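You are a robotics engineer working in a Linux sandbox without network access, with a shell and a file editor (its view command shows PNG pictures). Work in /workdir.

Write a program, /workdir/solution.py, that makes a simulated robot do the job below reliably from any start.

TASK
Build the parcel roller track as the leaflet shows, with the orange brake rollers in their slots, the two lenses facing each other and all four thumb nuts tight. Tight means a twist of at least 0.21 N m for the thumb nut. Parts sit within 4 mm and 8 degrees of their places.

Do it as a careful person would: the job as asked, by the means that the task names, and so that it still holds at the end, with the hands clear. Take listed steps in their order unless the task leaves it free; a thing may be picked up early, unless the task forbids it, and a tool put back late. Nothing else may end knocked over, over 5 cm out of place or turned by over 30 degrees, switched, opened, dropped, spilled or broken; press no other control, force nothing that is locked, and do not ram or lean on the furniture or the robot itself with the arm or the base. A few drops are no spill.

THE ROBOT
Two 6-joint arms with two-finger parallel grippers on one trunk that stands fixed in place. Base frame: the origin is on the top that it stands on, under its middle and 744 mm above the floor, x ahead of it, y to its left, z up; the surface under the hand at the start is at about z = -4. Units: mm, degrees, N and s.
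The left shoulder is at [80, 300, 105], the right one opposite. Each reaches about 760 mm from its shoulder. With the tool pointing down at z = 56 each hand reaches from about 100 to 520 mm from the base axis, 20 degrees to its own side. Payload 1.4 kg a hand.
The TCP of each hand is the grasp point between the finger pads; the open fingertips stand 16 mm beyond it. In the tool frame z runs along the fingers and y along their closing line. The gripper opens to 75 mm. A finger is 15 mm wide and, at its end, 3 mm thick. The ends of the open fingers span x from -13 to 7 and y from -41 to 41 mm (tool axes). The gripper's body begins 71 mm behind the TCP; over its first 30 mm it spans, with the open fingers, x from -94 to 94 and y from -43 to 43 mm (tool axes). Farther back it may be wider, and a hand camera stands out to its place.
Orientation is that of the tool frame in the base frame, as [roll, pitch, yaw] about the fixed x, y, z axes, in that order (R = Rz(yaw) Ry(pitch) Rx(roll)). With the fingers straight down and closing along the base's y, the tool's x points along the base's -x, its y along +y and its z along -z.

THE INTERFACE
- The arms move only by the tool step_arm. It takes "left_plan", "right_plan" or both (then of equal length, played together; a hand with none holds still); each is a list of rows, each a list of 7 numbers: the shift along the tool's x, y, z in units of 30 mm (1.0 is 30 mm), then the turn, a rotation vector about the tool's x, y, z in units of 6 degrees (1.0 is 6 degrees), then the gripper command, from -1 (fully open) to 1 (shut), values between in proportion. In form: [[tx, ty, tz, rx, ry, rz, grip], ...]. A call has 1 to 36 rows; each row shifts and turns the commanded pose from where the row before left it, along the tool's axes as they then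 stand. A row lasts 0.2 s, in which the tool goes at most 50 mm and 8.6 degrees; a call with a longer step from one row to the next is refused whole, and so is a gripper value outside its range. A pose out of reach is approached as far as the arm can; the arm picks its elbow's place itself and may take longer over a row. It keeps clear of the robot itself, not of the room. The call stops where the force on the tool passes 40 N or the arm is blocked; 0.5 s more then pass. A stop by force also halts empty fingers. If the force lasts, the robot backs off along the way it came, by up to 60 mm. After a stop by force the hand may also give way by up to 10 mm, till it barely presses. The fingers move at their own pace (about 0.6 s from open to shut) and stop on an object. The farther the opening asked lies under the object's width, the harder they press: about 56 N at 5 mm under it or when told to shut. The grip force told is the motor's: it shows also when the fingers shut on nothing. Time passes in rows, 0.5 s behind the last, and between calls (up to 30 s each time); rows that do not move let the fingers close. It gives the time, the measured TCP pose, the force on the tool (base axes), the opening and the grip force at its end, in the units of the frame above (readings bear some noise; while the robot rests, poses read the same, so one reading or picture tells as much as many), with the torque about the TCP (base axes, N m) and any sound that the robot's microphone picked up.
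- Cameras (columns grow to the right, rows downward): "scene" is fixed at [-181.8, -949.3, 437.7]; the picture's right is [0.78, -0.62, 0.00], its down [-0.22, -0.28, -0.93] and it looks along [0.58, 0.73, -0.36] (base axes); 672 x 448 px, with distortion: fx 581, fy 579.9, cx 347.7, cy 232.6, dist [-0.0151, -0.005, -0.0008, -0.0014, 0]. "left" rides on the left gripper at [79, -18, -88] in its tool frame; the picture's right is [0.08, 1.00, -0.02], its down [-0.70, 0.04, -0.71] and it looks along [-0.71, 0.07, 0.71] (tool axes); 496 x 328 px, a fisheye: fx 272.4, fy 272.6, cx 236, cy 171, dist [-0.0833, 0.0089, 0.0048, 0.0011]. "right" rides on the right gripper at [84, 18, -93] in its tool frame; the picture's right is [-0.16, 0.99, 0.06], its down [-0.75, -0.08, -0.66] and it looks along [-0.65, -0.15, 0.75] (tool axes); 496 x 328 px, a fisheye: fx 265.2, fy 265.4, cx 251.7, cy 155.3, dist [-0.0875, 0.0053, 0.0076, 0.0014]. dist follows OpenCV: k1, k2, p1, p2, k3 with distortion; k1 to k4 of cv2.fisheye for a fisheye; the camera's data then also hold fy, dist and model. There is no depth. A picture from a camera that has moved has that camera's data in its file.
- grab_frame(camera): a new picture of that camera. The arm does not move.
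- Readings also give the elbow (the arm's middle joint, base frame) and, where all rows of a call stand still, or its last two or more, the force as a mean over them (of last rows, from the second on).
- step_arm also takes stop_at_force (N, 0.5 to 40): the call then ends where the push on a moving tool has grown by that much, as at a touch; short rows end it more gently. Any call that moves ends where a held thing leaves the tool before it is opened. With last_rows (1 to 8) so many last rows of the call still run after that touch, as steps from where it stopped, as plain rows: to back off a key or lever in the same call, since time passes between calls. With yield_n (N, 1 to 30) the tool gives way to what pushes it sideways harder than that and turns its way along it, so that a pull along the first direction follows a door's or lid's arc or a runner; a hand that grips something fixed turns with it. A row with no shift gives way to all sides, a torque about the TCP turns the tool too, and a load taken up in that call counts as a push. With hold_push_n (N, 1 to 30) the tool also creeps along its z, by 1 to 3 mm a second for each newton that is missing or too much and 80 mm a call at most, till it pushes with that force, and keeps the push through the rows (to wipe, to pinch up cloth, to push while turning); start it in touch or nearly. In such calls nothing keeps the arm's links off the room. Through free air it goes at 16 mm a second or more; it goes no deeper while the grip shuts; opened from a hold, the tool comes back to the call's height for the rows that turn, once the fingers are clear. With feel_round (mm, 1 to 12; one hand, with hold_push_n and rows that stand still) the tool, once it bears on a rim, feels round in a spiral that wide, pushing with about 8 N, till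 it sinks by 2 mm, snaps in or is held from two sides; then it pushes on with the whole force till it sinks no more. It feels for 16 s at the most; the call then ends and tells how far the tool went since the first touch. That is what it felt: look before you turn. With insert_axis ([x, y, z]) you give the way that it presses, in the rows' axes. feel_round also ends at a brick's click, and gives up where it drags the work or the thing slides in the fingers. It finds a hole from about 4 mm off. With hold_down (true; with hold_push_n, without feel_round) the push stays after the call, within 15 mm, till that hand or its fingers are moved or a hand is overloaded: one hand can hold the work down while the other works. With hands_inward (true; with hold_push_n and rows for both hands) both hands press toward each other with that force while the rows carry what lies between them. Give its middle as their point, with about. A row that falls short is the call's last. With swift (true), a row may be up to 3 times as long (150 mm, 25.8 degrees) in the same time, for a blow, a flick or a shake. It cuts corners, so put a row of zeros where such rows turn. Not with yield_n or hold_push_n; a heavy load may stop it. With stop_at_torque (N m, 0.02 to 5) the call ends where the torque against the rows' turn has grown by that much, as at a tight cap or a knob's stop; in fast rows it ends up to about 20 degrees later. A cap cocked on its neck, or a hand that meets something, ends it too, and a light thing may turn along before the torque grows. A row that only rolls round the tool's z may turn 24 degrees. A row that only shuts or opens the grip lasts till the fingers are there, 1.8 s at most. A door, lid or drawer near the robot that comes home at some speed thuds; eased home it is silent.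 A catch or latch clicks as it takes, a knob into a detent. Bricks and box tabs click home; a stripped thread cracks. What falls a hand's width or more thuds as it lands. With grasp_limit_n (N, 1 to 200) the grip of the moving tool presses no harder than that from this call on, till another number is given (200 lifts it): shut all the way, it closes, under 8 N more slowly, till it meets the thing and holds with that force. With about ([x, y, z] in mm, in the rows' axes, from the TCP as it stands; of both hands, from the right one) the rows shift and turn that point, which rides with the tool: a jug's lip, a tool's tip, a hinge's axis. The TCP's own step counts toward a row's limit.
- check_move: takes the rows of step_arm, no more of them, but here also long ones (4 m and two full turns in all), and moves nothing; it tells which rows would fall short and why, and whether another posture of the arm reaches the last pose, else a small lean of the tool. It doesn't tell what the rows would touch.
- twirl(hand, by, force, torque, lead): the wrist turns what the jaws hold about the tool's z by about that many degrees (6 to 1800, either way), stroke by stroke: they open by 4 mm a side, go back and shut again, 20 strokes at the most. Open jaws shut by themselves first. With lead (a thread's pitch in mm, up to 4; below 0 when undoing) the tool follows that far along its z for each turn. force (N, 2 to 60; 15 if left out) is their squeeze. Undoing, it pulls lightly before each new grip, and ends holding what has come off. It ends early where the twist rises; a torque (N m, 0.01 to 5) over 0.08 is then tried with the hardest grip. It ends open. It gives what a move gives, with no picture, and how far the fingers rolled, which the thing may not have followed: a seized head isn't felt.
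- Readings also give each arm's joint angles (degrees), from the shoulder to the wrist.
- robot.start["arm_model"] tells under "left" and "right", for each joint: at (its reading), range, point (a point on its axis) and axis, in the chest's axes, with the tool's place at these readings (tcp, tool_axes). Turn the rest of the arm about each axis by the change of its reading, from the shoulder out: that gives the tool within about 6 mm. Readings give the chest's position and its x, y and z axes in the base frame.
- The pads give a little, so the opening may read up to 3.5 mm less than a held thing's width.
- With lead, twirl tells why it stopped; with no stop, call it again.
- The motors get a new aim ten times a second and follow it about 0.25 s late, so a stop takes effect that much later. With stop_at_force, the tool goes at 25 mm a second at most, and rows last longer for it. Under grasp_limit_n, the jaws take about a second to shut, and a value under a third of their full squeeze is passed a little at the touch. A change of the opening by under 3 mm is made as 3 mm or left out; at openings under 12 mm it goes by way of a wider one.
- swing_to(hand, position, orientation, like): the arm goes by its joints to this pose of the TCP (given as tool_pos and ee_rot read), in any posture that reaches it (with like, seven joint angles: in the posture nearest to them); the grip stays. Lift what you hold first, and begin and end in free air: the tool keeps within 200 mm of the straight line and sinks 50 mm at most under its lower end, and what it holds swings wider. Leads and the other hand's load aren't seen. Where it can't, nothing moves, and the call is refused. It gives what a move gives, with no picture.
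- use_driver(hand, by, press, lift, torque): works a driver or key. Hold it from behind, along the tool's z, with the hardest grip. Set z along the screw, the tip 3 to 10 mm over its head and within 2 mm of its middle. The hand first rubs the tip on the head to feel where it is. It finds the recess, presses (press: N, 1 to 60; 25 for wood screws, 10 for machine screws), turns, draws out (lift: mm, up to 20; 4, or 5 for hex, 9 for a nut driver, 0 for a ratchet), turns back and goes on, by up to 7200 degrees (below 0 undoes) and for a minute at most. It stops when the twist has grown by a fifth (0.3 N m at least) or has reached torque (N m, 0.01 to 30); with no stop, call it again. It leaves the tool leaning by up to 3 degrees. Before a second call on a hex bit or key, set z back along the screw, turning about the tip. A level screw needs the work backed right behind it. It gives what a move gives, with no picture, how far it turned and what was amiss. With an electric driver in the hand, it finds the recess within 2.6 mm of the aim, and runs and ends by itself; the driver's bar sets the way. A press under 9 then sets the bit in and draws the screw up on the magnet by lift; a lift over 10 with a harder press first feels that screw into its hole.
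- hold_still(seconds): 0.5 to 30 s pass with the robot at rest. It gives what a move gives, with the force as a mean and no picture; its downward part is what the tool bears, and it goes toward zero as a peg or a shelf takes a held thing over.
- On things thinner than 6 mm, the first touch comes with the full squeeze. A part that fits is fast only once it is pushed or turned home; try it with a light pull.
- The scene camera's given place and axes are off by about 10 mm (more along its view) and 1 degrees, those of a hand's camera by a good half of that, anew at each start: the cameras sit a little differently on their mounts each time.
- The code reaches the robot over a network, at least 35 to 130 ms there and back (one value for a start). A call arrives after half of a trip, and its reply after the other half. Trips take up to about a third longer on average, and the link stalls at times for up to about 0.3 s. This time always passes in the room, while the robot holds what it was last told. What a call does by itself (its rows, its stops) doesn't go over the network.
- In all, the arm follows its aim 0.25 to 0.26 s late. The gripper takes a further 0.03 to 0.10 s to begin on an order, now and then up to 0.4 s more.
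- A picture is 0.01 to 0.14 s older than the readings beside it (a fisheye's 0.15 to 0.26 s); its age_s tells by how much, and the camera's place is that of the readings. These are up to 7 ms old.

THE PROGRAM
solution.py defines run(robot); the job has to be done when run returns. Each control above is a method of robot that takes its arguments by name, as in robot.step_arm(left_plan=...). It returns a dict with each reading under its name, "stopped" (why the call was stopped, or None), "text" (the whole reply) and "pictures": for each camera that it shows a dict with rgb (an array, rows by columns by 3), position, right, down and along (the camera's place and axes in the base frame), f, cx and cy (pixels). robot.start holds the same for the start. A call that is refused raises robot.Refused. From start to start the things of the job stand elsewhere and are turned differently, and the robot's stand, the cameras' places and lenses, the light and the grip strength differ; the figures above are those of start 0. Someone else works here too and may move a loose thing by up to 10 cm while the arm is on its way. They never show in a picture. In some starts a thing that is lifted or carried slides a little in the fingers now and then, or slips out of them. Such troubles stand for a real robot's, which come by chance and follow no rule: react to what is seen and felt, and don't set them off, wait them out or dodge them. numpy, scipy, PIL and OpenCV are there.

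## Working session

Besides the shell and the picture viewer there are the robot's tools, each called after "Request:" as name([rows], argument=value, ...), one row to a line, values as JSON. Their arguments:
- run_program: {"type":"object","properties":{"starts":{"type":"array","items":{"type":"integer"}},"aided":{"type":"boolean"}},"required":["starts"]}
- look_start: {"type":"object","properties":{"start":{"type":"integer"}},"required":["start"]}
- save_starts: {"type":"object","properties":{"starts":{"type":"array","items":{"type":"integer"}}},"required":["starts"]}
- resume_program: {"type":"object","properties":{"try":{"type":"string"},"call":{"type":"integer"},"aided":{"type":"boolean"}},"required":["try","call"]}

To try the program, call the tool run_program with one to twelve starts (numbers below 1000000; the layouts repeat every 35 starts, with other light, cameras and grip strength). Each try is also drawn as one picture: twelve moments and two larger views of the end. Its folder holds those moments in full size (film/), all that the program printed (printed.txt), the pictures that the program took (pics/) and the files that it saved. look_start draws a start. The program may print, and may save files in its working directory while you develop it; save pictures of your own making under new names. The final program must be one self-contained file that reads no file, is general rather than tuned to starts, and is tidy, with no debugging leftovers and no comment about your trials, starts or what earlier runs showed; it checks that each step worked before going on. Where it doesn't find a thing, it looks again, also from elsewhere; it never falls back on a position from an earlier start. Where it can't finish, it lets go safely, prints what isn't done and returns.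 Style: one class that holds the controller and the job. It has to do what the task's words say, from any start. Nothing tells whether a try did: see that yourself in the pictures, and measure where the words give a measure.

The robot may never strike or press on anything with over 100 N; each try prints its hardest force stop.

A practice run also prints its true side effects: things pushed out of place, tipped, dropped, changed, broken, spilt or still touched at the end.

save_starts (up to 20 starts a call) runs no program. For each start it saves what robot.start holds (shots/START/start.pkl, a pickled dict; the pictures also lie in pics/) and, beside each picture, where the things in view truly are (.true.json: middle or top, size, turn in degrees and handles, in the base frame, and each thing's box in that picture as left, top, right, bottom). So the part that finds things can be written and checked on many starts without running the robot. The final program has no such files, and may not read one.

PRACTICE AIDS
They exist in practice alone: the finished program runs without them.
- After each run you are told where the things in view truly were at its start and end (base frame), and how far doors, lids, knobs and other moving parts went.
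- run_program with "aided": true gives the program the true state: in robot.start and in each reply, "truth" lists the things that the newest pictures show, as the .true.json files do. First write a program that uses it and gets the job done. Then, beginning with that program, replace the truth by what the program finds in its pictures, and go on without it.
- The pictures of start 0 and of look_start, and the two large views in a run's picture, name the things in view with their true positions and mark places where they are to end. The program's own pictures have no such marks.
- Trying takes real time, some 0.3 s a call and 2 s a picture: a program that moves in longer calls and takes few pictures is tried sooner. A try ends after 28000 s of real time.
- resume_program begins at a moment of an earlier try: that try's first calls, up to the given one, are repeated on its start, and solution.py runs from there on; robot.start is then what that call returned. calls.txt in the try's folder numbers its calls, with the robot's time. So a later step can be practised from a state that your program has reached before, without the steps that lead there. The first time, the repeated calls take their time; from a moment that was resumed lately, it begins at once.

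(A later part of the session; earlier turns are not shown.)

Request:
run_program(starts=[700,703,706,709,712,715,718,721,724,728,731,734])

```text
start 700: the program ran to its end; ended at 2477 s after 1196 calls; force stops 0; side effects: none; picture: runs/051_start700/film.png
truly, at the start (base frame, mm): track base middle [279.0, -90.0, 35.0], turned -91.0 degrees; slotted rail middle [442.0, 119.0, 12.0], turned -92.0 degrees; guide bar middle [522.0, 119.0, 6.0], turned -89.0 degrees; slotted rail middle [446.0, -313.0, 12.0], turned -91.0 degrees; guide bar middle [526.0, -274.0, 6.0], turned -87.0 degrees; roller middle [280.0, 336.0, 15.0], turned -88.0 degrees; roller middle [340.0, -497.0, 15.0], turned -69.0 degrees; roller middle [283.0, 226.0, 15.0], turned -88.0 degrees; roller middle [282.0, -343.0, 15.0], turned -69.0 degrees; brake roller middle [285.0, 171.0, 15.0], turned -88.0 degrees; roller middle [320.0, -446.0, 15.0], turned -69.0 degrees; brake roller middle [282.0, 281.0, 15.0], turned -88.0 degrees; roller middle [301.0, -394.0, 15.0], turned -69.0 degrees; end stop middle [465.0, -588.0, 37.0], turned 94.0 degrees; light sensor middle [226.0, 427.0, 20.0], turned 97.0 degrees; reflector middle [573.0, 306.0, 20.0], turned 84.0 degrees
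truly, at the end (base frame, mm): track base middle [279.0, -90.0, 35.0], turned -91.0 degrees; slotted rail middle [214.0, -88.0, 25.0], turned -91.0 degrees; guide bar middle [345.0, -92.0, 50.0], turned -91.0 degrees; slotted rail middle [345.0, -92.0, 25.0], turned -91.0 degrees; guide bar middle [213.0, -88.0, 50.0], turned 88.0 degrees; roller middle [284.0, 30.0, 32.0], turned -92.0 degrees; roller middle [279.0, -141.0, 32.0], turned -92.0 degrees; roller middle [283.0, -5.0, 32.0], turned -92.0 degrees; roller middle [282.0, -40.0, 32.0], turned -92.0 degrees; brake roller middle [281.0, -107.0, 32.0], turned -92.0 degrees; roller middle [278.0, -210.0, 32.0], turned -92.0 degrees; brake roller middle [277.0, -175.0, 32.0], turned 89.0 degrees; roller middle [282.0, -73.0, 32.0], turned -92.0 degrees; end stop middle [437.0, -576.0, 37.0], turned 72.0 degrees; reflector middle [573.0, 306.0, 20.0], turned 84.0 degrees; thumb nut middle [218.0, 59.0, 67.0], turned 16.0 degrees
Mishap: the nut didn't follow the fingers
Mishap: the nut didn't follow the fingers
Mishap: the nut didn't follow the fingers
Mishap: the nut can't be taken from where it lies
Mishap: the nut can't be taken from where it lies
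Mishap: the nut can't be taken from where it lies
Mishap: the nut can't be taken from where it lies
Mishap: the nut can't be taken from where it lies
Mishap: the nut can't be taken from where it lies
Mishap: the nut can't be taken from where it lies
Mishap: the nut can't be taken from where it lies
Mishap: the nut can't be taken from where it lies
Not done: nut, reflector, sensor, stop

start 703: the program ran to its end; ended at 2439 s after 1213 calls; force stops 0; side effects: none; picture: runs/051_start703/film.png
truly, at the start (base frame, mm): track base middle [333.0, 21.0, 36.0], turned -87.0 degrees; slotted rail middle [444.0, 193.0, 14.0], turned -79.0 degrees; guide bar middle [526.0, 238.0, 7.0], turned -94.0 degrees; slotted rail middle [484.0, -162.0, 14.0], turned -92.0 degrees; guide bar middle [533.0, -177.0, 7.0], turned -87.0 degrees; roller middle [256.0, 423.0, 16.0], turned -77.0 degrees; roller middle [357.0, -398.0, 16.0], turned -89.0 degrees; roller middle [282.0, 315.0, 16.0], turned -77.0 degrees; roller middle [355.0, -231.0, 16.0], turned -89.0 degrees; brake roller middle [294.0, 261.0, 16.0], turned -77.0 degrees; roller middle [356.0, -342.0, 16.0], turned -89.0 degrees; brake roller middle [269.0, 369.0, 16.0], turned -77.0 degrees; roller middle [356.0, -286.0, 16.0], turned -89.0 degrees; end stop middle [361.0, -486.0, 39.0], turned 103.0 degrees; light sensor middle [374.0, 496.0, 21.0], turned -64.0 degrees; reflector middle [199.0, 507.0, 21.0], turned -31.0 degrees
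truly, at the end (base frame, mm): track base middle [333.0, 21.0, 36.0], turned -87.0 degrees; slotted rail middle [399.0, 24.0, 26.0], turned -87.0 degrees; guide bar middle [267.0, 18.0, 52.0], turned 93.0 degrees; slotted rail middle [267.0, 18.0, 26.0], turned -87.0 degrees; guide bar middle [400.0, 23.0, 52.0], turned -87.0 degrees; roller middle [327.0, 142.0, 34.0], turned -87.0 degrees; roller middle [337.0, -30.0, 34.0], turned -87.0 degrees; roller middle [332.0, 72.0, 34.0], turned -87.0 degrees; roller middle [331.0, 108.0, 34.0], turned -87.0 degrees; brake roller middle [339.0, -64.0, 34.0], turned -87.0 degrees; roller middle [340.0, -100.0, 34.0], turned -87.0 degrees; brake roller middle [334.0, 4.0, 34.0], turned -87.0 degrees; roller middle [334.0, 39.0, 34.0], turned -87.0 degrees; end stop middle [342.0, -157.0, 46.0], turned 93.0 degrees; light sensor middle [258.0, 195.0, 61.0], turned -86.0 degrees; reflector middle [390.0, 201.0, 61.0], turned -88.0 degrees
The track is built.

start 706: the program ran to its end; ended at 2452 s after 1248 calls; force stops 0; side effects: none; picture: runs/051_start706/film.png
truly, at the start (base frame, mm): track base middle [262.0, -3.0, 35.0], turned -93.0 degrees; slotted rail middle [458.0, 189.0, 13.0], turned -91.0 degrees; guide bar middle [508.0, 275.0, 7.0], turned -91.0 degrees; slotted rail middle [435.0, -170.0, 13.0], turned -88.0 degrees; guide bar middle [517.0, -375.0, 7.0], turned 89.0 degrees; roller middle [307.0, 429.0, 16.0], turned -78.0 degrees; roller middle [293.0, -403.0, 16.0], turned -98.0 degrees; roller middle [331.0, 322.0, 16.0], turned -78.0 degrees; roller middle [315.0, -241.0, 16.0], turned -98.0 degrees; brake roller middle [342.0, 269.0, 16.0], turned -78.0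 degrees; roller middle [300.0, -349.0, 16.0], turned -98.0 degrees; brake roller middle [319.0, 375.0, 16.0], turned -78.0 degrees; roller middle [307.0, -295.0, 16.0], turned -98.0 degrees; end stop middle [347.0, -474.0, 38.0], turned -101.0 degrees; light sensor middle [582.0, 229.0, 21.0], turned 10.0 degrees; reflector middle [161.0, 264.0, 21.0], turned -121.0 degrees
truly, at the end (base frame, mm): track base middle [262.0, -3.0, 35.0], turned -93.0 degrees; slotted rail middle [197.0, 0.0, 25.0], turned -93.0 degrees; guide bar middle [197.0, 0.0, 51.0], turned 87.0 degrees; slotted rail middle [328.0, -7.0, 25.0], turned -93.0 degrees; guide bar middle [328.0, -8.0, 51.0], turned -93.0 degrees; roller middle [270.0, 116.0, 33.0], turned -93.0 degrees; roller middle [259.0, -123.0, 33.0], turned -93.0 degrees; roller middle [270.0, 82.0, 33.0], turned -93.0 degrees; roller middle [266.0, 14.0, 33.0], turned -93.0 degrees; brake roller middle [264.0, -20.0, 33.0], turned -93.0 degrees; roller middle [262.0, -54.0, 33.0], turned -93.0 degrees; brake roller middle [261.0, -88.0, 33.0], turned -93.0 degrees; roller middle [268.0, 47.0, 33.0], turned -93.0 degrees; end stop middle [253.0, -178.0, 45.0], turned -93.0 degrees; light sensor middle [207.0, 175.0, 59.0], turned -92.0 degrees; reflector middle [336.0, 167.0, 59.0], turned -93.0 degrees
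Mishap: the nut isn't where it should be
The track is built.

start 709: the program ran to its end; ended at 2644 s after 1301 calls; force stops 0; side effects: none; picture: runs/051_start709/film.png
truly, at the start (base frame, mm): track base middle [232.0, 22.0, 39.0], turned -85.0 degrees; slotted rail middle [348.0, 261.0, 16.0], turned -79.0 degrees; guide bar middle [406.0, 260.0, 9.0], turned -76.0 degrees; slotted rail middle [379.0, -153.0, 16.0], turned -82.0 degrees; guide bar middle [464.0, -232.0, 9.0], turned -90.0 degrees; roller middle [189.0, 476.0, 19.0], turned -84.0 degrees; roller middle [277.0, -415.0, 19.0], turned -84.0 degrees; roller middle [202.0, 359.0, 19.0], turned -84.0 degrees; roller middle [257.0, -240.0, 19.0], turned -84.0 degrees; brake roller middle [208.0, 300.0, 19.0], turned -84.0 degrees; roller middle [271.0, -357.0, 19.0], turned -84.0 degrees; brake roller middle [195.0, 417.0, 19.0], turned -84.0 degrees; roller middle [264.0, -296.0, 19.0], turned -84.0 degrees; end stop middle [236.0, -505.0, 42.0], turned 114.0 degrees; light sensor middle [333.0, 548.0, 24.0], turned -63.0 degrees; thumb nut middle [508.0, 283.0, 7.0], turned -163.0 degrees
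truly, at the end (base frame, mm): track base middle [232.0, 22.0, 39.0], turned -85.0 degrees; slotted rail middle [303.0, 27.0, 29.0], turned -85.0 degrees; guide bar middle [302.0, 27.0, 56.0], turned -85.0 degrees; slotted rail middle [162.0, 16.0, 29.0], turned 95.0 degrees; guide bar middle [162.0, 16.0, 56.0], turned 95.0 degrees; roller middle [226.0, 113.0, 37.0], turned -85.0 degrees; roller middle [222.0, 149.0, 37.0], turned -85.0 degrees; roller middle [234.0, -33.0, 37.0], turned 95.0 degrees; roller middle [244.0, -106.0, 37.0], turned -85.0 degrees; brake roller middle [237.0, -70.0, 37.0], turned 95.0 degrees; roller middle [230.0, 76.0, 37.0], turned -85.0 degrees; brake roller middle [231.0, 3.0, 37.0], turned -85.0 degrees; roller middle [228.0, 39.0, 37.0], turned -85.0 degrees; end stop middle [247.0, -166.0, 50.0], turned 95.0 degrees; light sensor middle [147.0, 203.0, 65.0], turned -85.0 degrees; reflector middle [286.0, 214.0, 65.0], turned -85.0 degrees
Mishap: the bar isn't where it should be
The track is built.

start 712: the program ran to its end; ended at 2827 s after 1491 calls; force stops 0; side effects: none; picture: runs/051_start712/film.png
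truly, at the start (base frame, mm): track base middle [310.0, -28.0, 37.0], turned -81.0 degrees; slotted rail middle [425.0, 151.0, 14.0], turned -87.0 degrees; guide bar middle [482.0, 231.0, 6.0], turned -85.0 degrees; slotted rail middle [495.0, -225.0, 14.0], turned -73.0 degrees; guide bar middle [546.0, -200.0, 6.0], turned -81.0 degrees; roller middle [217.0, 409.0, 16.0], turned -97.0 degrees; roller middle [383.0, -441.0, 16.0], turned -82.0 degrees; roller middle [201.0, 293.0, 16.0], turned -97.0 degrees; roller middle [358.0, -266.0, 16.0], turned -82.0 degrees; brake roller middle [194.0, 234.0, 16.0], turned -97.0 degrees; roller middle [375.0, -383.0, 16.0], turned -82.0 degrees; brake roller middle [209.0, 351.0, 16.0], turned -97.0 degrees; roller middle [366.0, -324.0, 16.0], turned -82.0 degrees; end stop middle [401.0, -538.0, 40.0], turned 64.0 degrees; light sensor middle [537.0, 346.0, 22.0], turned -106.0 degrees; reflector middle [296.0, 491.0, 22.0], turned 105.0 degrees
truly, at the end (base frame, mm): track base middle [310.0, -28.0, 37.0], turned -81.0 degrees; slotted rail middle [379.0, -16.0, 27.0], turned -81.0 degrees; guide bar middle [380.0, -16.0, 54.0], turned -81.0 degrees; slotted rail middle [240.0, -40.0, 27.0], turned -81.0 degrees; guide bar middle [241.0, -40.0, 54.0], turned 99.0 degrees; roller middle [291.0, 99.0, 35.0], turned -81.0 degrees; roller middle [309.0, -9.0, 35.0], turned -81.0 degrees; roller middle [317.0, -83.0, 35.0], turned 99.0 degrees; roller middle [332.0, -154.0, 35.0], turned -81.0 degrees; brake roller middle [326.0, -118.0, 35.0], turned 99.0 degrees; roller middle [303.0, 26.0, 35.0], turned -81.0 degrees; brake roller middle [314.0, -46.0, 35.0], turned 99.0 degrees; roller middle [297.0, 62.0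, 35.0], turned -81.0 degrees; end stop middle [341.0, -214.0, 47.0], turned 99.0 degrees; reflector middle [348.0, 168.0, 63.0], turned -80.0 degrees; thumb nut middle [354.0, 139.0, 72.0], turned 117.0 degrees
Mishap: the nut doesn't go in
Mishap: the nut was set down, to be sought afresh
The track is built.

start 715: the program ran to its end; ended at 2659 s after 1593 calls; force stops 0; side effects: none; picture: runs/051_start715/film.png
truly, at the start (base frame, mm): track base middle [286.0, -190.0, 39.0], turned -101.0 degrees; slotted rail middle [474.0, 95.0, 16.0], turned 82.0 degrees; guide bar middle [519.0, 12.0, 9.0], turned -101.0 degrees; slotted rail middle [380.0, -381.0, 16.0], turned -102.0 degrees; guide bar middle [429.0, -439.0, 9.0], turned -102.0 degrees; roller middle [353.0, 283.0, 19.0], turned -87.0 degrees; roller middle [195.0, -587.0, 19.0], turned -101.0 degrees; roller middle [359.0, 169.0, 19.0], turned -87.0 degrees; roller middle [226.0, -420.0, 19.0], turned -101.0 degrees; brake roller middle [362.0, 111.0, 19.0], turned -87.0 degrees; roller middle [205.0, -531.0, 19.0], turned -101.0 degrees; brake roller middle [356.0, 226.0, 19.0], turned -87.0 degrees; roller middle [216.0, -474.0, 19.0], turned -101.0 degrees; end stop middle [190.0, -669.0, 42.0], turned -126.0 degrees; light sensor middle [292.0, 351.0, 24.0], turned 49.0 degrees; reflector middle [249.0, 65.0, 24.0], turned -14.0 degrees
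truly, at the end (base frame, mm): track base middle [286.0, -190.0, 39.0], turned -101.0 degrees; slotted rail middle [218.0, -177.0, 29.0], turned 79.0 degrees; guide bar middle [519.0, 12.0, 9.0], turned -101.0 degrees; slotted rail middle [353.0, -202.0, 29.0], turned 79.0 degrees; guide bar middle [429.0, -439.0, 9.0], turned -102.0 degrees; roller middle [308.0, -67.0, 37.0], turned -101.0 degrees; roller middle [276.0, -243.0, 39.0], turned 79.0 degrees; roller middle [302.0, -102.0, 37.0], turned -101.0 degrees; roller middle [263.0, -313.0, 37.0], turned -101.0 degrees; brake roller middle [272.0, -277.0, 37.0], turned -101.0 degrees; roller middle [290.0, -172.0, 37.0], turned -101.0 degrees; brake roller middle [284.0, -193.0, 63.0], turned 79.0 degrees; roller middle [297.0, -137.0, 37.0], turned -101.0 degrees; end stop middle [190.0, -669.0, 42.0], turned -126.0 degrees; light sensor middle [292.0, 351.0, 24.0], turned 49.0 degrees; reflector middle [249.0, 65.0, 24.0], turned -14.0 degrees
Mishap: the brake doesn't go in
Mishap: the brake was set down, to be sought afresh
Mishap: the brake isn't where it should be
Mishap: no brake is seen
Mishap: no brake is seen
Mishap: no brake is seen
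Mishap: no brake is seen
Mishap: no brake is seen
Mishap: no brake is seen
Mishap: no brake is seen
Mishap: no brake is seen
Mishap: no brake is seen
Mishap: no brake is seen
Mishap: no brake is seen
Not done: brake, bar, bar, nut, nut, nut, nut, reflector, sensor, stop

start 718: the program ran to its end; ended at 2407 s after 1234 calls; force stops 0; side effects: none; picture: runs/051_start718/film.png
truly, at the start (base frame, mm): track base middle [264.0, 256.0, 34.0], turned -81.0 degrees; slotted rail middle [370.0, 513.0, 9.0], turned -88.0 degrees; guide bar middle [447.0, 468.0, 1.0], turned -79.0 degrees; slotted rail middle [436.0, 112.0, 9.0], turned -81.0 degrees; guide bar middle [506.0, 28.0, 1.0], turned -79.0 degrees; roller middle [192.0, 687.0, 12.0], turned -81.0 degrees; roller middle [335.0, -172.0, 12.0], turned -81.0 degrees; roller middle [212.0, 564.0, 12.0], turned -81.0 degrees; roller middle [304.0, 13.0, 12.0], turned -81.0 degrees; brake roller middle [222.0, 503.0, 12.0], turned -81.0 degrees; roller middle [325.0, -113.0, 12.0], turned -81.0 degrees; brake roller middle [202.0, 626.0, 12.0], turned -81.0 degrees; roller middle [315.0, -51.0, 12.0], turned -81.0 degrees; end stop middle [353.0, -236.0, 37.0], turned 116.0 degrees; light sensor middle [53.0, 518.0, 17.0], turned 75.0 degrees; reflector middle [290.0, 744.0, 17.0], turned 159.0 degrees
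truly, at the end (base frame, mm): track base middle [264.0, 256.0, 34.0], turned -81.0 degrees; slotted rail middle [190.0, 245.0, 23.0], turned 99.0 degrees; guide bar middle [190.0, 243.0, 51.0], turned -81.0 degrees; slotted rail middle [337.0, 269.0, 23.0], turned -80.0 degrees; guide bar middle [337.0, 269.0, 51.0], turned -81.0 degrees; roller middle [258.0, 276.0, 31.0], turned -81.0 degrees; roller middle [283.0, 124.0, 31.0], turned -81.0 degrees; roller middle [251.0, 314.0, 31.0], turned -81.0 degrees; roller middle [242.0, 391.0, 31.0], turned -81.0 degrees; brake roller middle [264.0, 238.0, 31.0], turned -81.0 degrees; roller middle [275.0, 200.0, 31.0], turned -80.0 degrees; brake roller middle [277.0, 162.0, 31.0], turned -81.0 degrees; roller middle [245.0, 351.0, 31.0], turned -81.0 degrees; end stop middle [296.0, 60.0, 45.0], turned 100.0 degrees; light sensor middle [158.0, 441.0, 61.0], turned -81.0 degrees; reflector middle [304.0, 464.0, 61.0], turned -81.0 degrees
The track is built.

start 721: the program ran to its end; ended at 2542 s after 1277 calls; force stops 0; side effects: none; picture: runs/051_start721/film.png
truly, at the start (base frame, mm): track base middle [300.0, 55.0, 43.0], turned -90.0 degrees; slotted rail middle [436.0, 310.0, 18.0], turned -83.0 degrees; guide bar middle [501.0, 299.0, 11.0], turned -89.0 degrees; slotted rail middle [428.0, -164.0, 18.0], turned -91.0 degrees; guide bar middle [499.0, -107.0, 11.0], turned -80.0 degrees; roller middle [305.0, 533.0, 21.0], turned -89.0 degrees; roller middle [298.0, -378.0, 21.0], turned -90.0 degrees; roller middle [307.0, 409.0, 21.0], turned -89.0 degrees; roller middle [299.0, -196.0, 21.0], turned -90.0 degrees; brake roller middle [308.0, 348.0, 21.0], turned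 -89.0 degrees; roller middle [298.0, -319.0, 21.0], turned -90.0 degrees; brake roller middle [306.0, 471.0, 21.0], turned -89.0 degrees; roller middle [298.0, -257.0, 21.0], turned -90.0 degrees; end stop middle [175.0, -443.0, 46.0], turned 69.0 degrees; light sensor middle [205.0, 308.0, 26.0], turned 68.0 degrees; reflector middle [575.0, 386.0, 26.0], turned 175.0 degrees
truly, at the end (base frame, mm): track base middle [300.0, 55.0, 43.0], turned -90.0 degrees; slotted rail middle [373.0, 55.0, 32.0], turned -90.0 degrees; guide bar middle [226.0, 55.0, 60.0], turned 90.0 degrees; slotted rail middle [226.0, 56.0, 32.0], turned -90.0 degrees; guide bar middle [373.0, 54.0, 60.0], turned -90.0 degrees; roller middle [301.0, 190.0, 40.0], turned -90.0 degrees; roller middle [300.0, -79.0, 40.0], turned -90.0 degrees; roller middle [302.0, 151.0, 40.0], turned -90.0 degrees; roller middle [301.0, -3.0, 40.0], turned -90.0 degrees; brake roller middle [301.0, 37.0, 40.0], turned -90.0 degrees; roller middle [302.0, 74.0, 40.0], turned -90.0 degrees; brake roller middle [301.0, -41.0, 40.0], turned -90.0 degrees; roller middle [302.0, 113.0, 40.0], turned -90.0 degrees; end stop middle [298.0, -142.0, 54.0], turned 90.0 degrees; light sensor middle [228.0, 253.0, 70.0], turned -90.0 degrees; reflector middle [374.0, 251.0, 70.0], turned -91.0 degrees
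The track is built.

start 724: the program ran to its end; ended at 4238 s after 2379 calls; force stops 0; side effects: rk eye is still touched; picture: runs/051_start724/film.png
truly, at the start (base frame, mm): track base middle [284.0, -123.0, 37.0], turned -101.0 degrees; slotted rail middle [440.0, 16.0, 12.0], turned -102.0 degrees; guide bar middle [486.0, 56.0, 5.0], turned -102.0 degrees; slotted rail middle [391.0, -384.0, 12.0], turned -100.0 degrees; guide bar middle [433.0, -383.0, 5.0], turned -100.0 degrees; roller middle [320.0, 347.0, 15.0], turned -79.0 degrees; roller middle [204.0, -549.0, 15.0], turned -101.0 degrees; roller middle [343.0, 226.0, 15.0], turned -79.0 degrees; roller middle [238.0, -369.0, 15.0], turned -101.0 degrees; brake roller middle [354.0, 166.0, 15.0], turned -79.0 degrees; roller middle [216.0, -489.0, 15.0], turned -101.0 degrees; brake roller middle [332.0, 287.0, 15.0], turned -79.0 degrees; roller middle [227.0, -429.0, 15.0], turned -101.0 degrees; end stop middle [139.0, -588.0, 40.0], turned 98.0 degrees; light sensor middle [463.0, 261.0, 21.0], turned -153.0 degrees; reflector middle [173.0, 145.0, 21.0], turned -124.0 degrees
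truly, at the end (base frame, mm): track base middle [284.0, -123.0, 37.0], turned -101.0 degrees; slotted rail middle [356.0, -137.0, 26.0], turned -101.0 degrees; guide bar middle [212.0, -110.0, 54.0], turned -101.0 degrees; slotted rail middle [211.0, -110.0, 26.0], turned 79.0 degrees; guide bar middle [356.0, -137.0, 54.0], turned -101.0 degrees; roller middle [311.0, 7.0, 34.0], turned -101.0 degrees; roller middle [275.0, -179.0, 34.0], turned -101.0 degrees; roller middle [304.0, -30.0, 34.0], turned -101.0 degrees; roller middle [289.0, -104.0, 34.0], turned -101.0 degrees; brake roller middle [268.0, -217.0, 34.0], turned -101.0 degrees; roller middle [260.0, -255.0, 34.0], turned -101.0 degrees; brake roller middle [283.0, -142.0, 34.0], turned -101.0 degrees; roller middle [295.0, -68.0, 34.0], turned -101.0 degrees; end stop middle [139.0, -588.0, 40.0], turned 98.0 degrees; light sensor middle [241.0, -347.0, 363.0], turned 165.0 degrees; reflector middle [392.0, 55.0, 64.0], turned -101.0 degrees
Mishap: the sensor doesn't go in
Mishap: no sensor is seen
Mishap: no sensor is seen
Mishap: no sensor is seen
Mishap: no sensor is seen
Mishap: no sensor is seen
Mishap: no sensor is seen
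Mishap: no sensor is seen
Mishap: no sensor is seen
Mishap: no sensor is seen
Mishap: no sensor is seen
Mishap: no sensor is seen
Not done: sensor, stop

start 728: the program ran to its end; ended at 2385 s after 1147 calls; force stops 0; side effects: none; picture: runs/051_start728/film.png
truly, at the start (base frame, mm): track base middle [320.0, -7.0, 39.0], turned -99.0 degrees; slotted rail middle [486.0, 200.0, 16.0], turned -101.0 degrees; guide bar middle [538.0, 168.0, 9.0], turned -104.0 degrees; slotted rail middle [415.0, -176.0, 16.0], turned -101.0 degrees; guide bar middle [458.0, -194.0, 9.0], turned -99.0 degrees; roller middle [363.0, 449.0, 19.0], turned -88.0 degrees; roller middle [225.0, -411.0, 19.0], turned -98.0 degrees; roller middle [368.0, 334.0, 19.0], turned -88.0 degrees; roller middle [250.0, -239.0, 19.0], turned -98.0 degrees; brake roller middle [370.0, 276.0, 19.0], turned -88.0 degrees; roller middle [233.0, -354.0, 19.0], turned -98.0 degrees; brake roller middle [365.0, 391.0, 19.0], turned -88.0 degrees; roller middle [242.0, -296.0, 19.0], turned -98.0 degrees; end stop middle [255.0, -502.0, 42.0], turned 90.0 degrees; light sensor middle [414.0, 524.0, 24.0], turned 109.0 degrees; reflector middle [510.0, 418.0, 24.0], turned 81.0 degrees
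truly, at the end (base frame, mm): track base middle [320.0, -7.0, 39.0], turned -99.0 degrees; slotted rail middle [253.0, 3.0, 29.0], turned 81.0 degrees; guide bar middle [252.0, 4.0, 56.0], turned 81.0 degrees; slotted rail middle [388.0, -17.0, 29.0], turned -99.0 degrees; guide bar middle [389.0, -19.0, 56.0], turned -99.0 degrees; roller middle [335.0, 82.0, 37.0], turned -99.0 degrees; roller middle [301.0, -132.0, 37.0], turned -99.0 degrees; roller middle [340.0, 117.0, 37.0], turned -99.0 degrees; roller middle [328.0, 47.0, 37.0], turned -99.0 degrees; brake roller middle [319.0, -26.0, 37.0], turned -99.0 degrees; roller middle [312.0, -59.0, 37.0], turned -99.0 degrees; brake roller middle [308.0, -96.0, 37.0], turned -99.0 degrees; roller middle [324.0, 11.0, 37.0], turned -99.0 degrees; end stop middle [292.0, -190.0, 49.0], turned 81.0 degrees; light sensor middle [280.0, 185.0, 65.0], turned -99.0 degrees; reflector middle [416.0, 165.0, 65.0], turned -99.0 degrees
The track is built.

start 731: the program ran to its end; ended at 2583 s after 1342 calls; force stops 0; side effects: none; picture: runs/051_start731/film.png
truly, at the start (base frame, mm): track base middle [300.0, 91.0, 28.0], turned -94.0 degrees; slotted rail middle [483.0, 322.0, 7.0], turned -91.0 degrees; guide bar middle [538.0, 316.0, 0.0], turned -93.0 degrees; slotted rail middle [444.0, -139.0, 7.0], turned 87.0 degrees; guide bar middle [509.0, -85.0, 0.0], turned -100.0 degrees; roller middle [325.0, 499.0, 9.0], turned -107.0 degrees; roller middle [323.0, -312.0, 9.0], turned -97.0 degrees; roller middle [294.0, 395.0, 9.0], turned -107.0 degrees; roller middle [341.0, -150.0, 9.0], turned -96.0 degrees; brake roller middle [278.0, 343.0, 9.0], turned -107.0 degrees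; roller middle [329.0, -258.0, 9.0], turned -97.0 degrees; brake roller middle [309.0, 447.0, 9.0], turned -107.0 degrees; roller middle [335.0, -204.0, 9.0], turned -97.0 degrees; end stop middle [221.0, -367.0, 31.0], turned 111.0 degrees; light sensor middle [283.0, 585.0, 14.0], turned -158.0 degrees; reflector middle [62.0, 542.0, 14.0], turned -176.0 degrees
truly, at the end (base frame, mm): track base middle [300.0, 91.0, 28.0], turned -94.0 degrees; slotted rail middle [364.0, 87.0, 19.0], turned -94.0 degrees; guide bar middle [235.0, 95.0, 44.0], turned -94.0 degrees; slotted rail middle [235.0, 96.0, 19.0], turned 86.0 degrees; guide bar middle [364.0, 86.0, 44.0], turned -94.0 degrees; roller middle [307.0, 175.0, 26.0], turned -94.0 degrees; roller middle [297.0, 40.0, 26.0], turned -94.0 degrees; roller middle [308.0, 208.0, 26.0], turned -94.0 degrees; roller middle [302.0, 108.0, 26.0], turned -94.0 degrees; brake roller middle [295.0, 8.0, 26.0], turned -94.0 degrees; roller middle [292.0, -27.0, 26.0], turned -94.0 degrees; brake roller middle [299.0, 75.0, 26.0], turned -94.0 degrees; roller middle [304.0, 141.0, 26.0], turned 86.0 degrees; end stop middle [288.0, -82.0, 38.0], turned 86.0 degrees; reflector middle [376.0, 258.0, 52.0], turned -94.0 degrees; thumb nut middle [374.0, 231.0, 61.0], turned -162.0 degrees
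The track is built.

start 734: the program ran to its end; ended at 2575 s after 1266 calls; force stops 0; side effects: none; picture: runs/051_start734/film.png
truly, at the start (base frame, mm): track base middle [249.0, -4.0, 35.0], turned -87.0 degrees; slotted rail middle [413.0, 227.0, 13.0], turned -82.0 degrees; guide bar middle [504.0, 201.0, 7.0], turned -101.0 degrees; slotted rail middle [481.0, -194.0, 13.0], turned -75.0 degrees; guide bar middle [527.0, -166.0, 7.0], turned -80.0 degrees; roller middle [218.0, 469.0, 16.0], turned -60.0 degrees; roller middle [354.0, -384.0, 16.0], turned -90.0 degrees; roller middle [271.0, 375.0, 16.0], turned -60.0 degrees; roller middle [355.0, -222.0, 16.0], turned -90.0 degrees; brake roller middle [298.0, 328.0, 16.0], turned -60.0 degrees; roller middle [355.0, -330.0, 16.0], turned -90.0 degrees; brake roller middle [244.0, 422.0, 16.0], turned -60.0 degrees; roller middle [355.0, -276.0, 16.0], turned -90.0 degrees; end stop middle [185.0, -341.0, 38.0], turned 96.0 degrees; reflector middle [497.0, 455.0, 21.0], turned 91.0 degrees; thumb nut middle [391.0, 430.0, 5.0], turned 68.0 degrees
truly, at the end (base frame, mm): track base middle [249.0, -4.0, 35.0], turned -87.0 degrees; slotted rail middle [185.0, -8.0, 25.0], turned -87.0 degrees; guide bar middle [184.0, -8.0, 50.0], turned 93.0 degrees; slotted rail middle [314.0, -1.0, 25.0], turned -87.0 degrees; guide bar middle [314.0, -1.0, 50.0], turned -87.0 degrees; roller middle [245.0, 80.0, 32.0], turned -87.0 degrees; roller middle [251.0, -54.0, 32.0], turned -87.0 degrees; roller middle [243.0, 113.0, 32.0], turned -87.0 degrees; roller middle [256.0, -122.0, 32.0], turned -87.0 degrees; brake roller middle [252.0, -20.0, 32.0], turned -87.0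 degrees; roller middle [249.0, 13.0, 32.0], turned -87.0 degrees; brake roller middle [256.0, -88.0, 32.0], turned -87.0 degrees; roller middle [249.0, 45.0, 32.0], turned -87.0 degrees; end stop middle [258.0, -177.0, 44.0], turned 93.0 degrees; light sensor middle [177.0, 165.0, 59.0], turned -87.0 degrees; reflector middle [304.0, 171.0, 59.0], turned -87.0 degrees
Mishap: the bar isn't where it should be
The track is built.
```

```bash
cd /workdir; ls; ls runs | tail -15; wc -l src/*; for s in 700 715 724; do echo == $s; cat runs/051_start$s/printed.txt; ls runs/051_start$s/pics | wc -l; done
```

```text
build.py
dev
exp
old
pics
runs
shots
solution.py
src
start0
tmp
tools
050_start612
050_start617
050_start622
051_start700
051_start703
051_start706
051_start709
051_start712
051_start715
051_start718
051_start721
051_start724
051_start728
051_start731
051_start734
   275 src/00_head.py
    33 src/05_init.py
   174 src/10_model.py
   309 src/20_vision.py
   204 src/30_motion.py
   350 src/40_survey.py
   172 src/50_plan.py
   461 src/60_handle.py
    75 src/70_job.py
     8 src/90_run.py
  2061 total
== 700
Mishap: the nut didn't follow the fingers
Mishap: the nut didn't follow the fingers
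Mishap: the nut didn't follow the fingers
Mishap: the nut can't be taken from where it lies
Mishap: the nut can't be taken from where it lies
Mishap: the nut can't be taken from where it lies
Mishap: the nut can't be taken from where it lies
Mishap: the nut can't be taken from where it lies
Mishap: the nut can't be taken from where it lies
Mishap: the nut can't be taken from where it lies
Mishap: the nut can't be taken from where it lies
Mishap: the nut can't be taken from where it lies
Not done: nut, reflector, sensor, stop
618
== 715
Mishap: the brake doesn't go in
Mishap: the brake was set down, to be sought afresh
Mishap: the brake isn't where it should be
Mishap: no brake is seen
Mishap: no brake is seen
Mishap: no brake is seen
Mishap: no brake is seen
Mishap: no brake is seen
Mishap: no brake is seen
Mishap: no brake is seen
Mishap: no brake is seen
Mishap: no brake is seen
Mishap: no brake is seen
Mishap: no brake is seen
Not done: brake, bar, bar, nut, nut, nut, nut, reflector, sensor, stop
982
== 724
Mishap: the sensor doesn't go in
Mishap: no sensor is seen
Mishap: no sensor is seen
Mishap: no sensor is seen
Mishap: no sensor is seen
Mishap: no sensor is seen
Mishap: no sensor is seen
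Mishap: no sensor is seen
Mishap: no sensor is seen
Mishap: no sensor is seen
Mishap: no sensor is seen
Mishap: no sensor is seen
Not done: sensor, stop
1292
```

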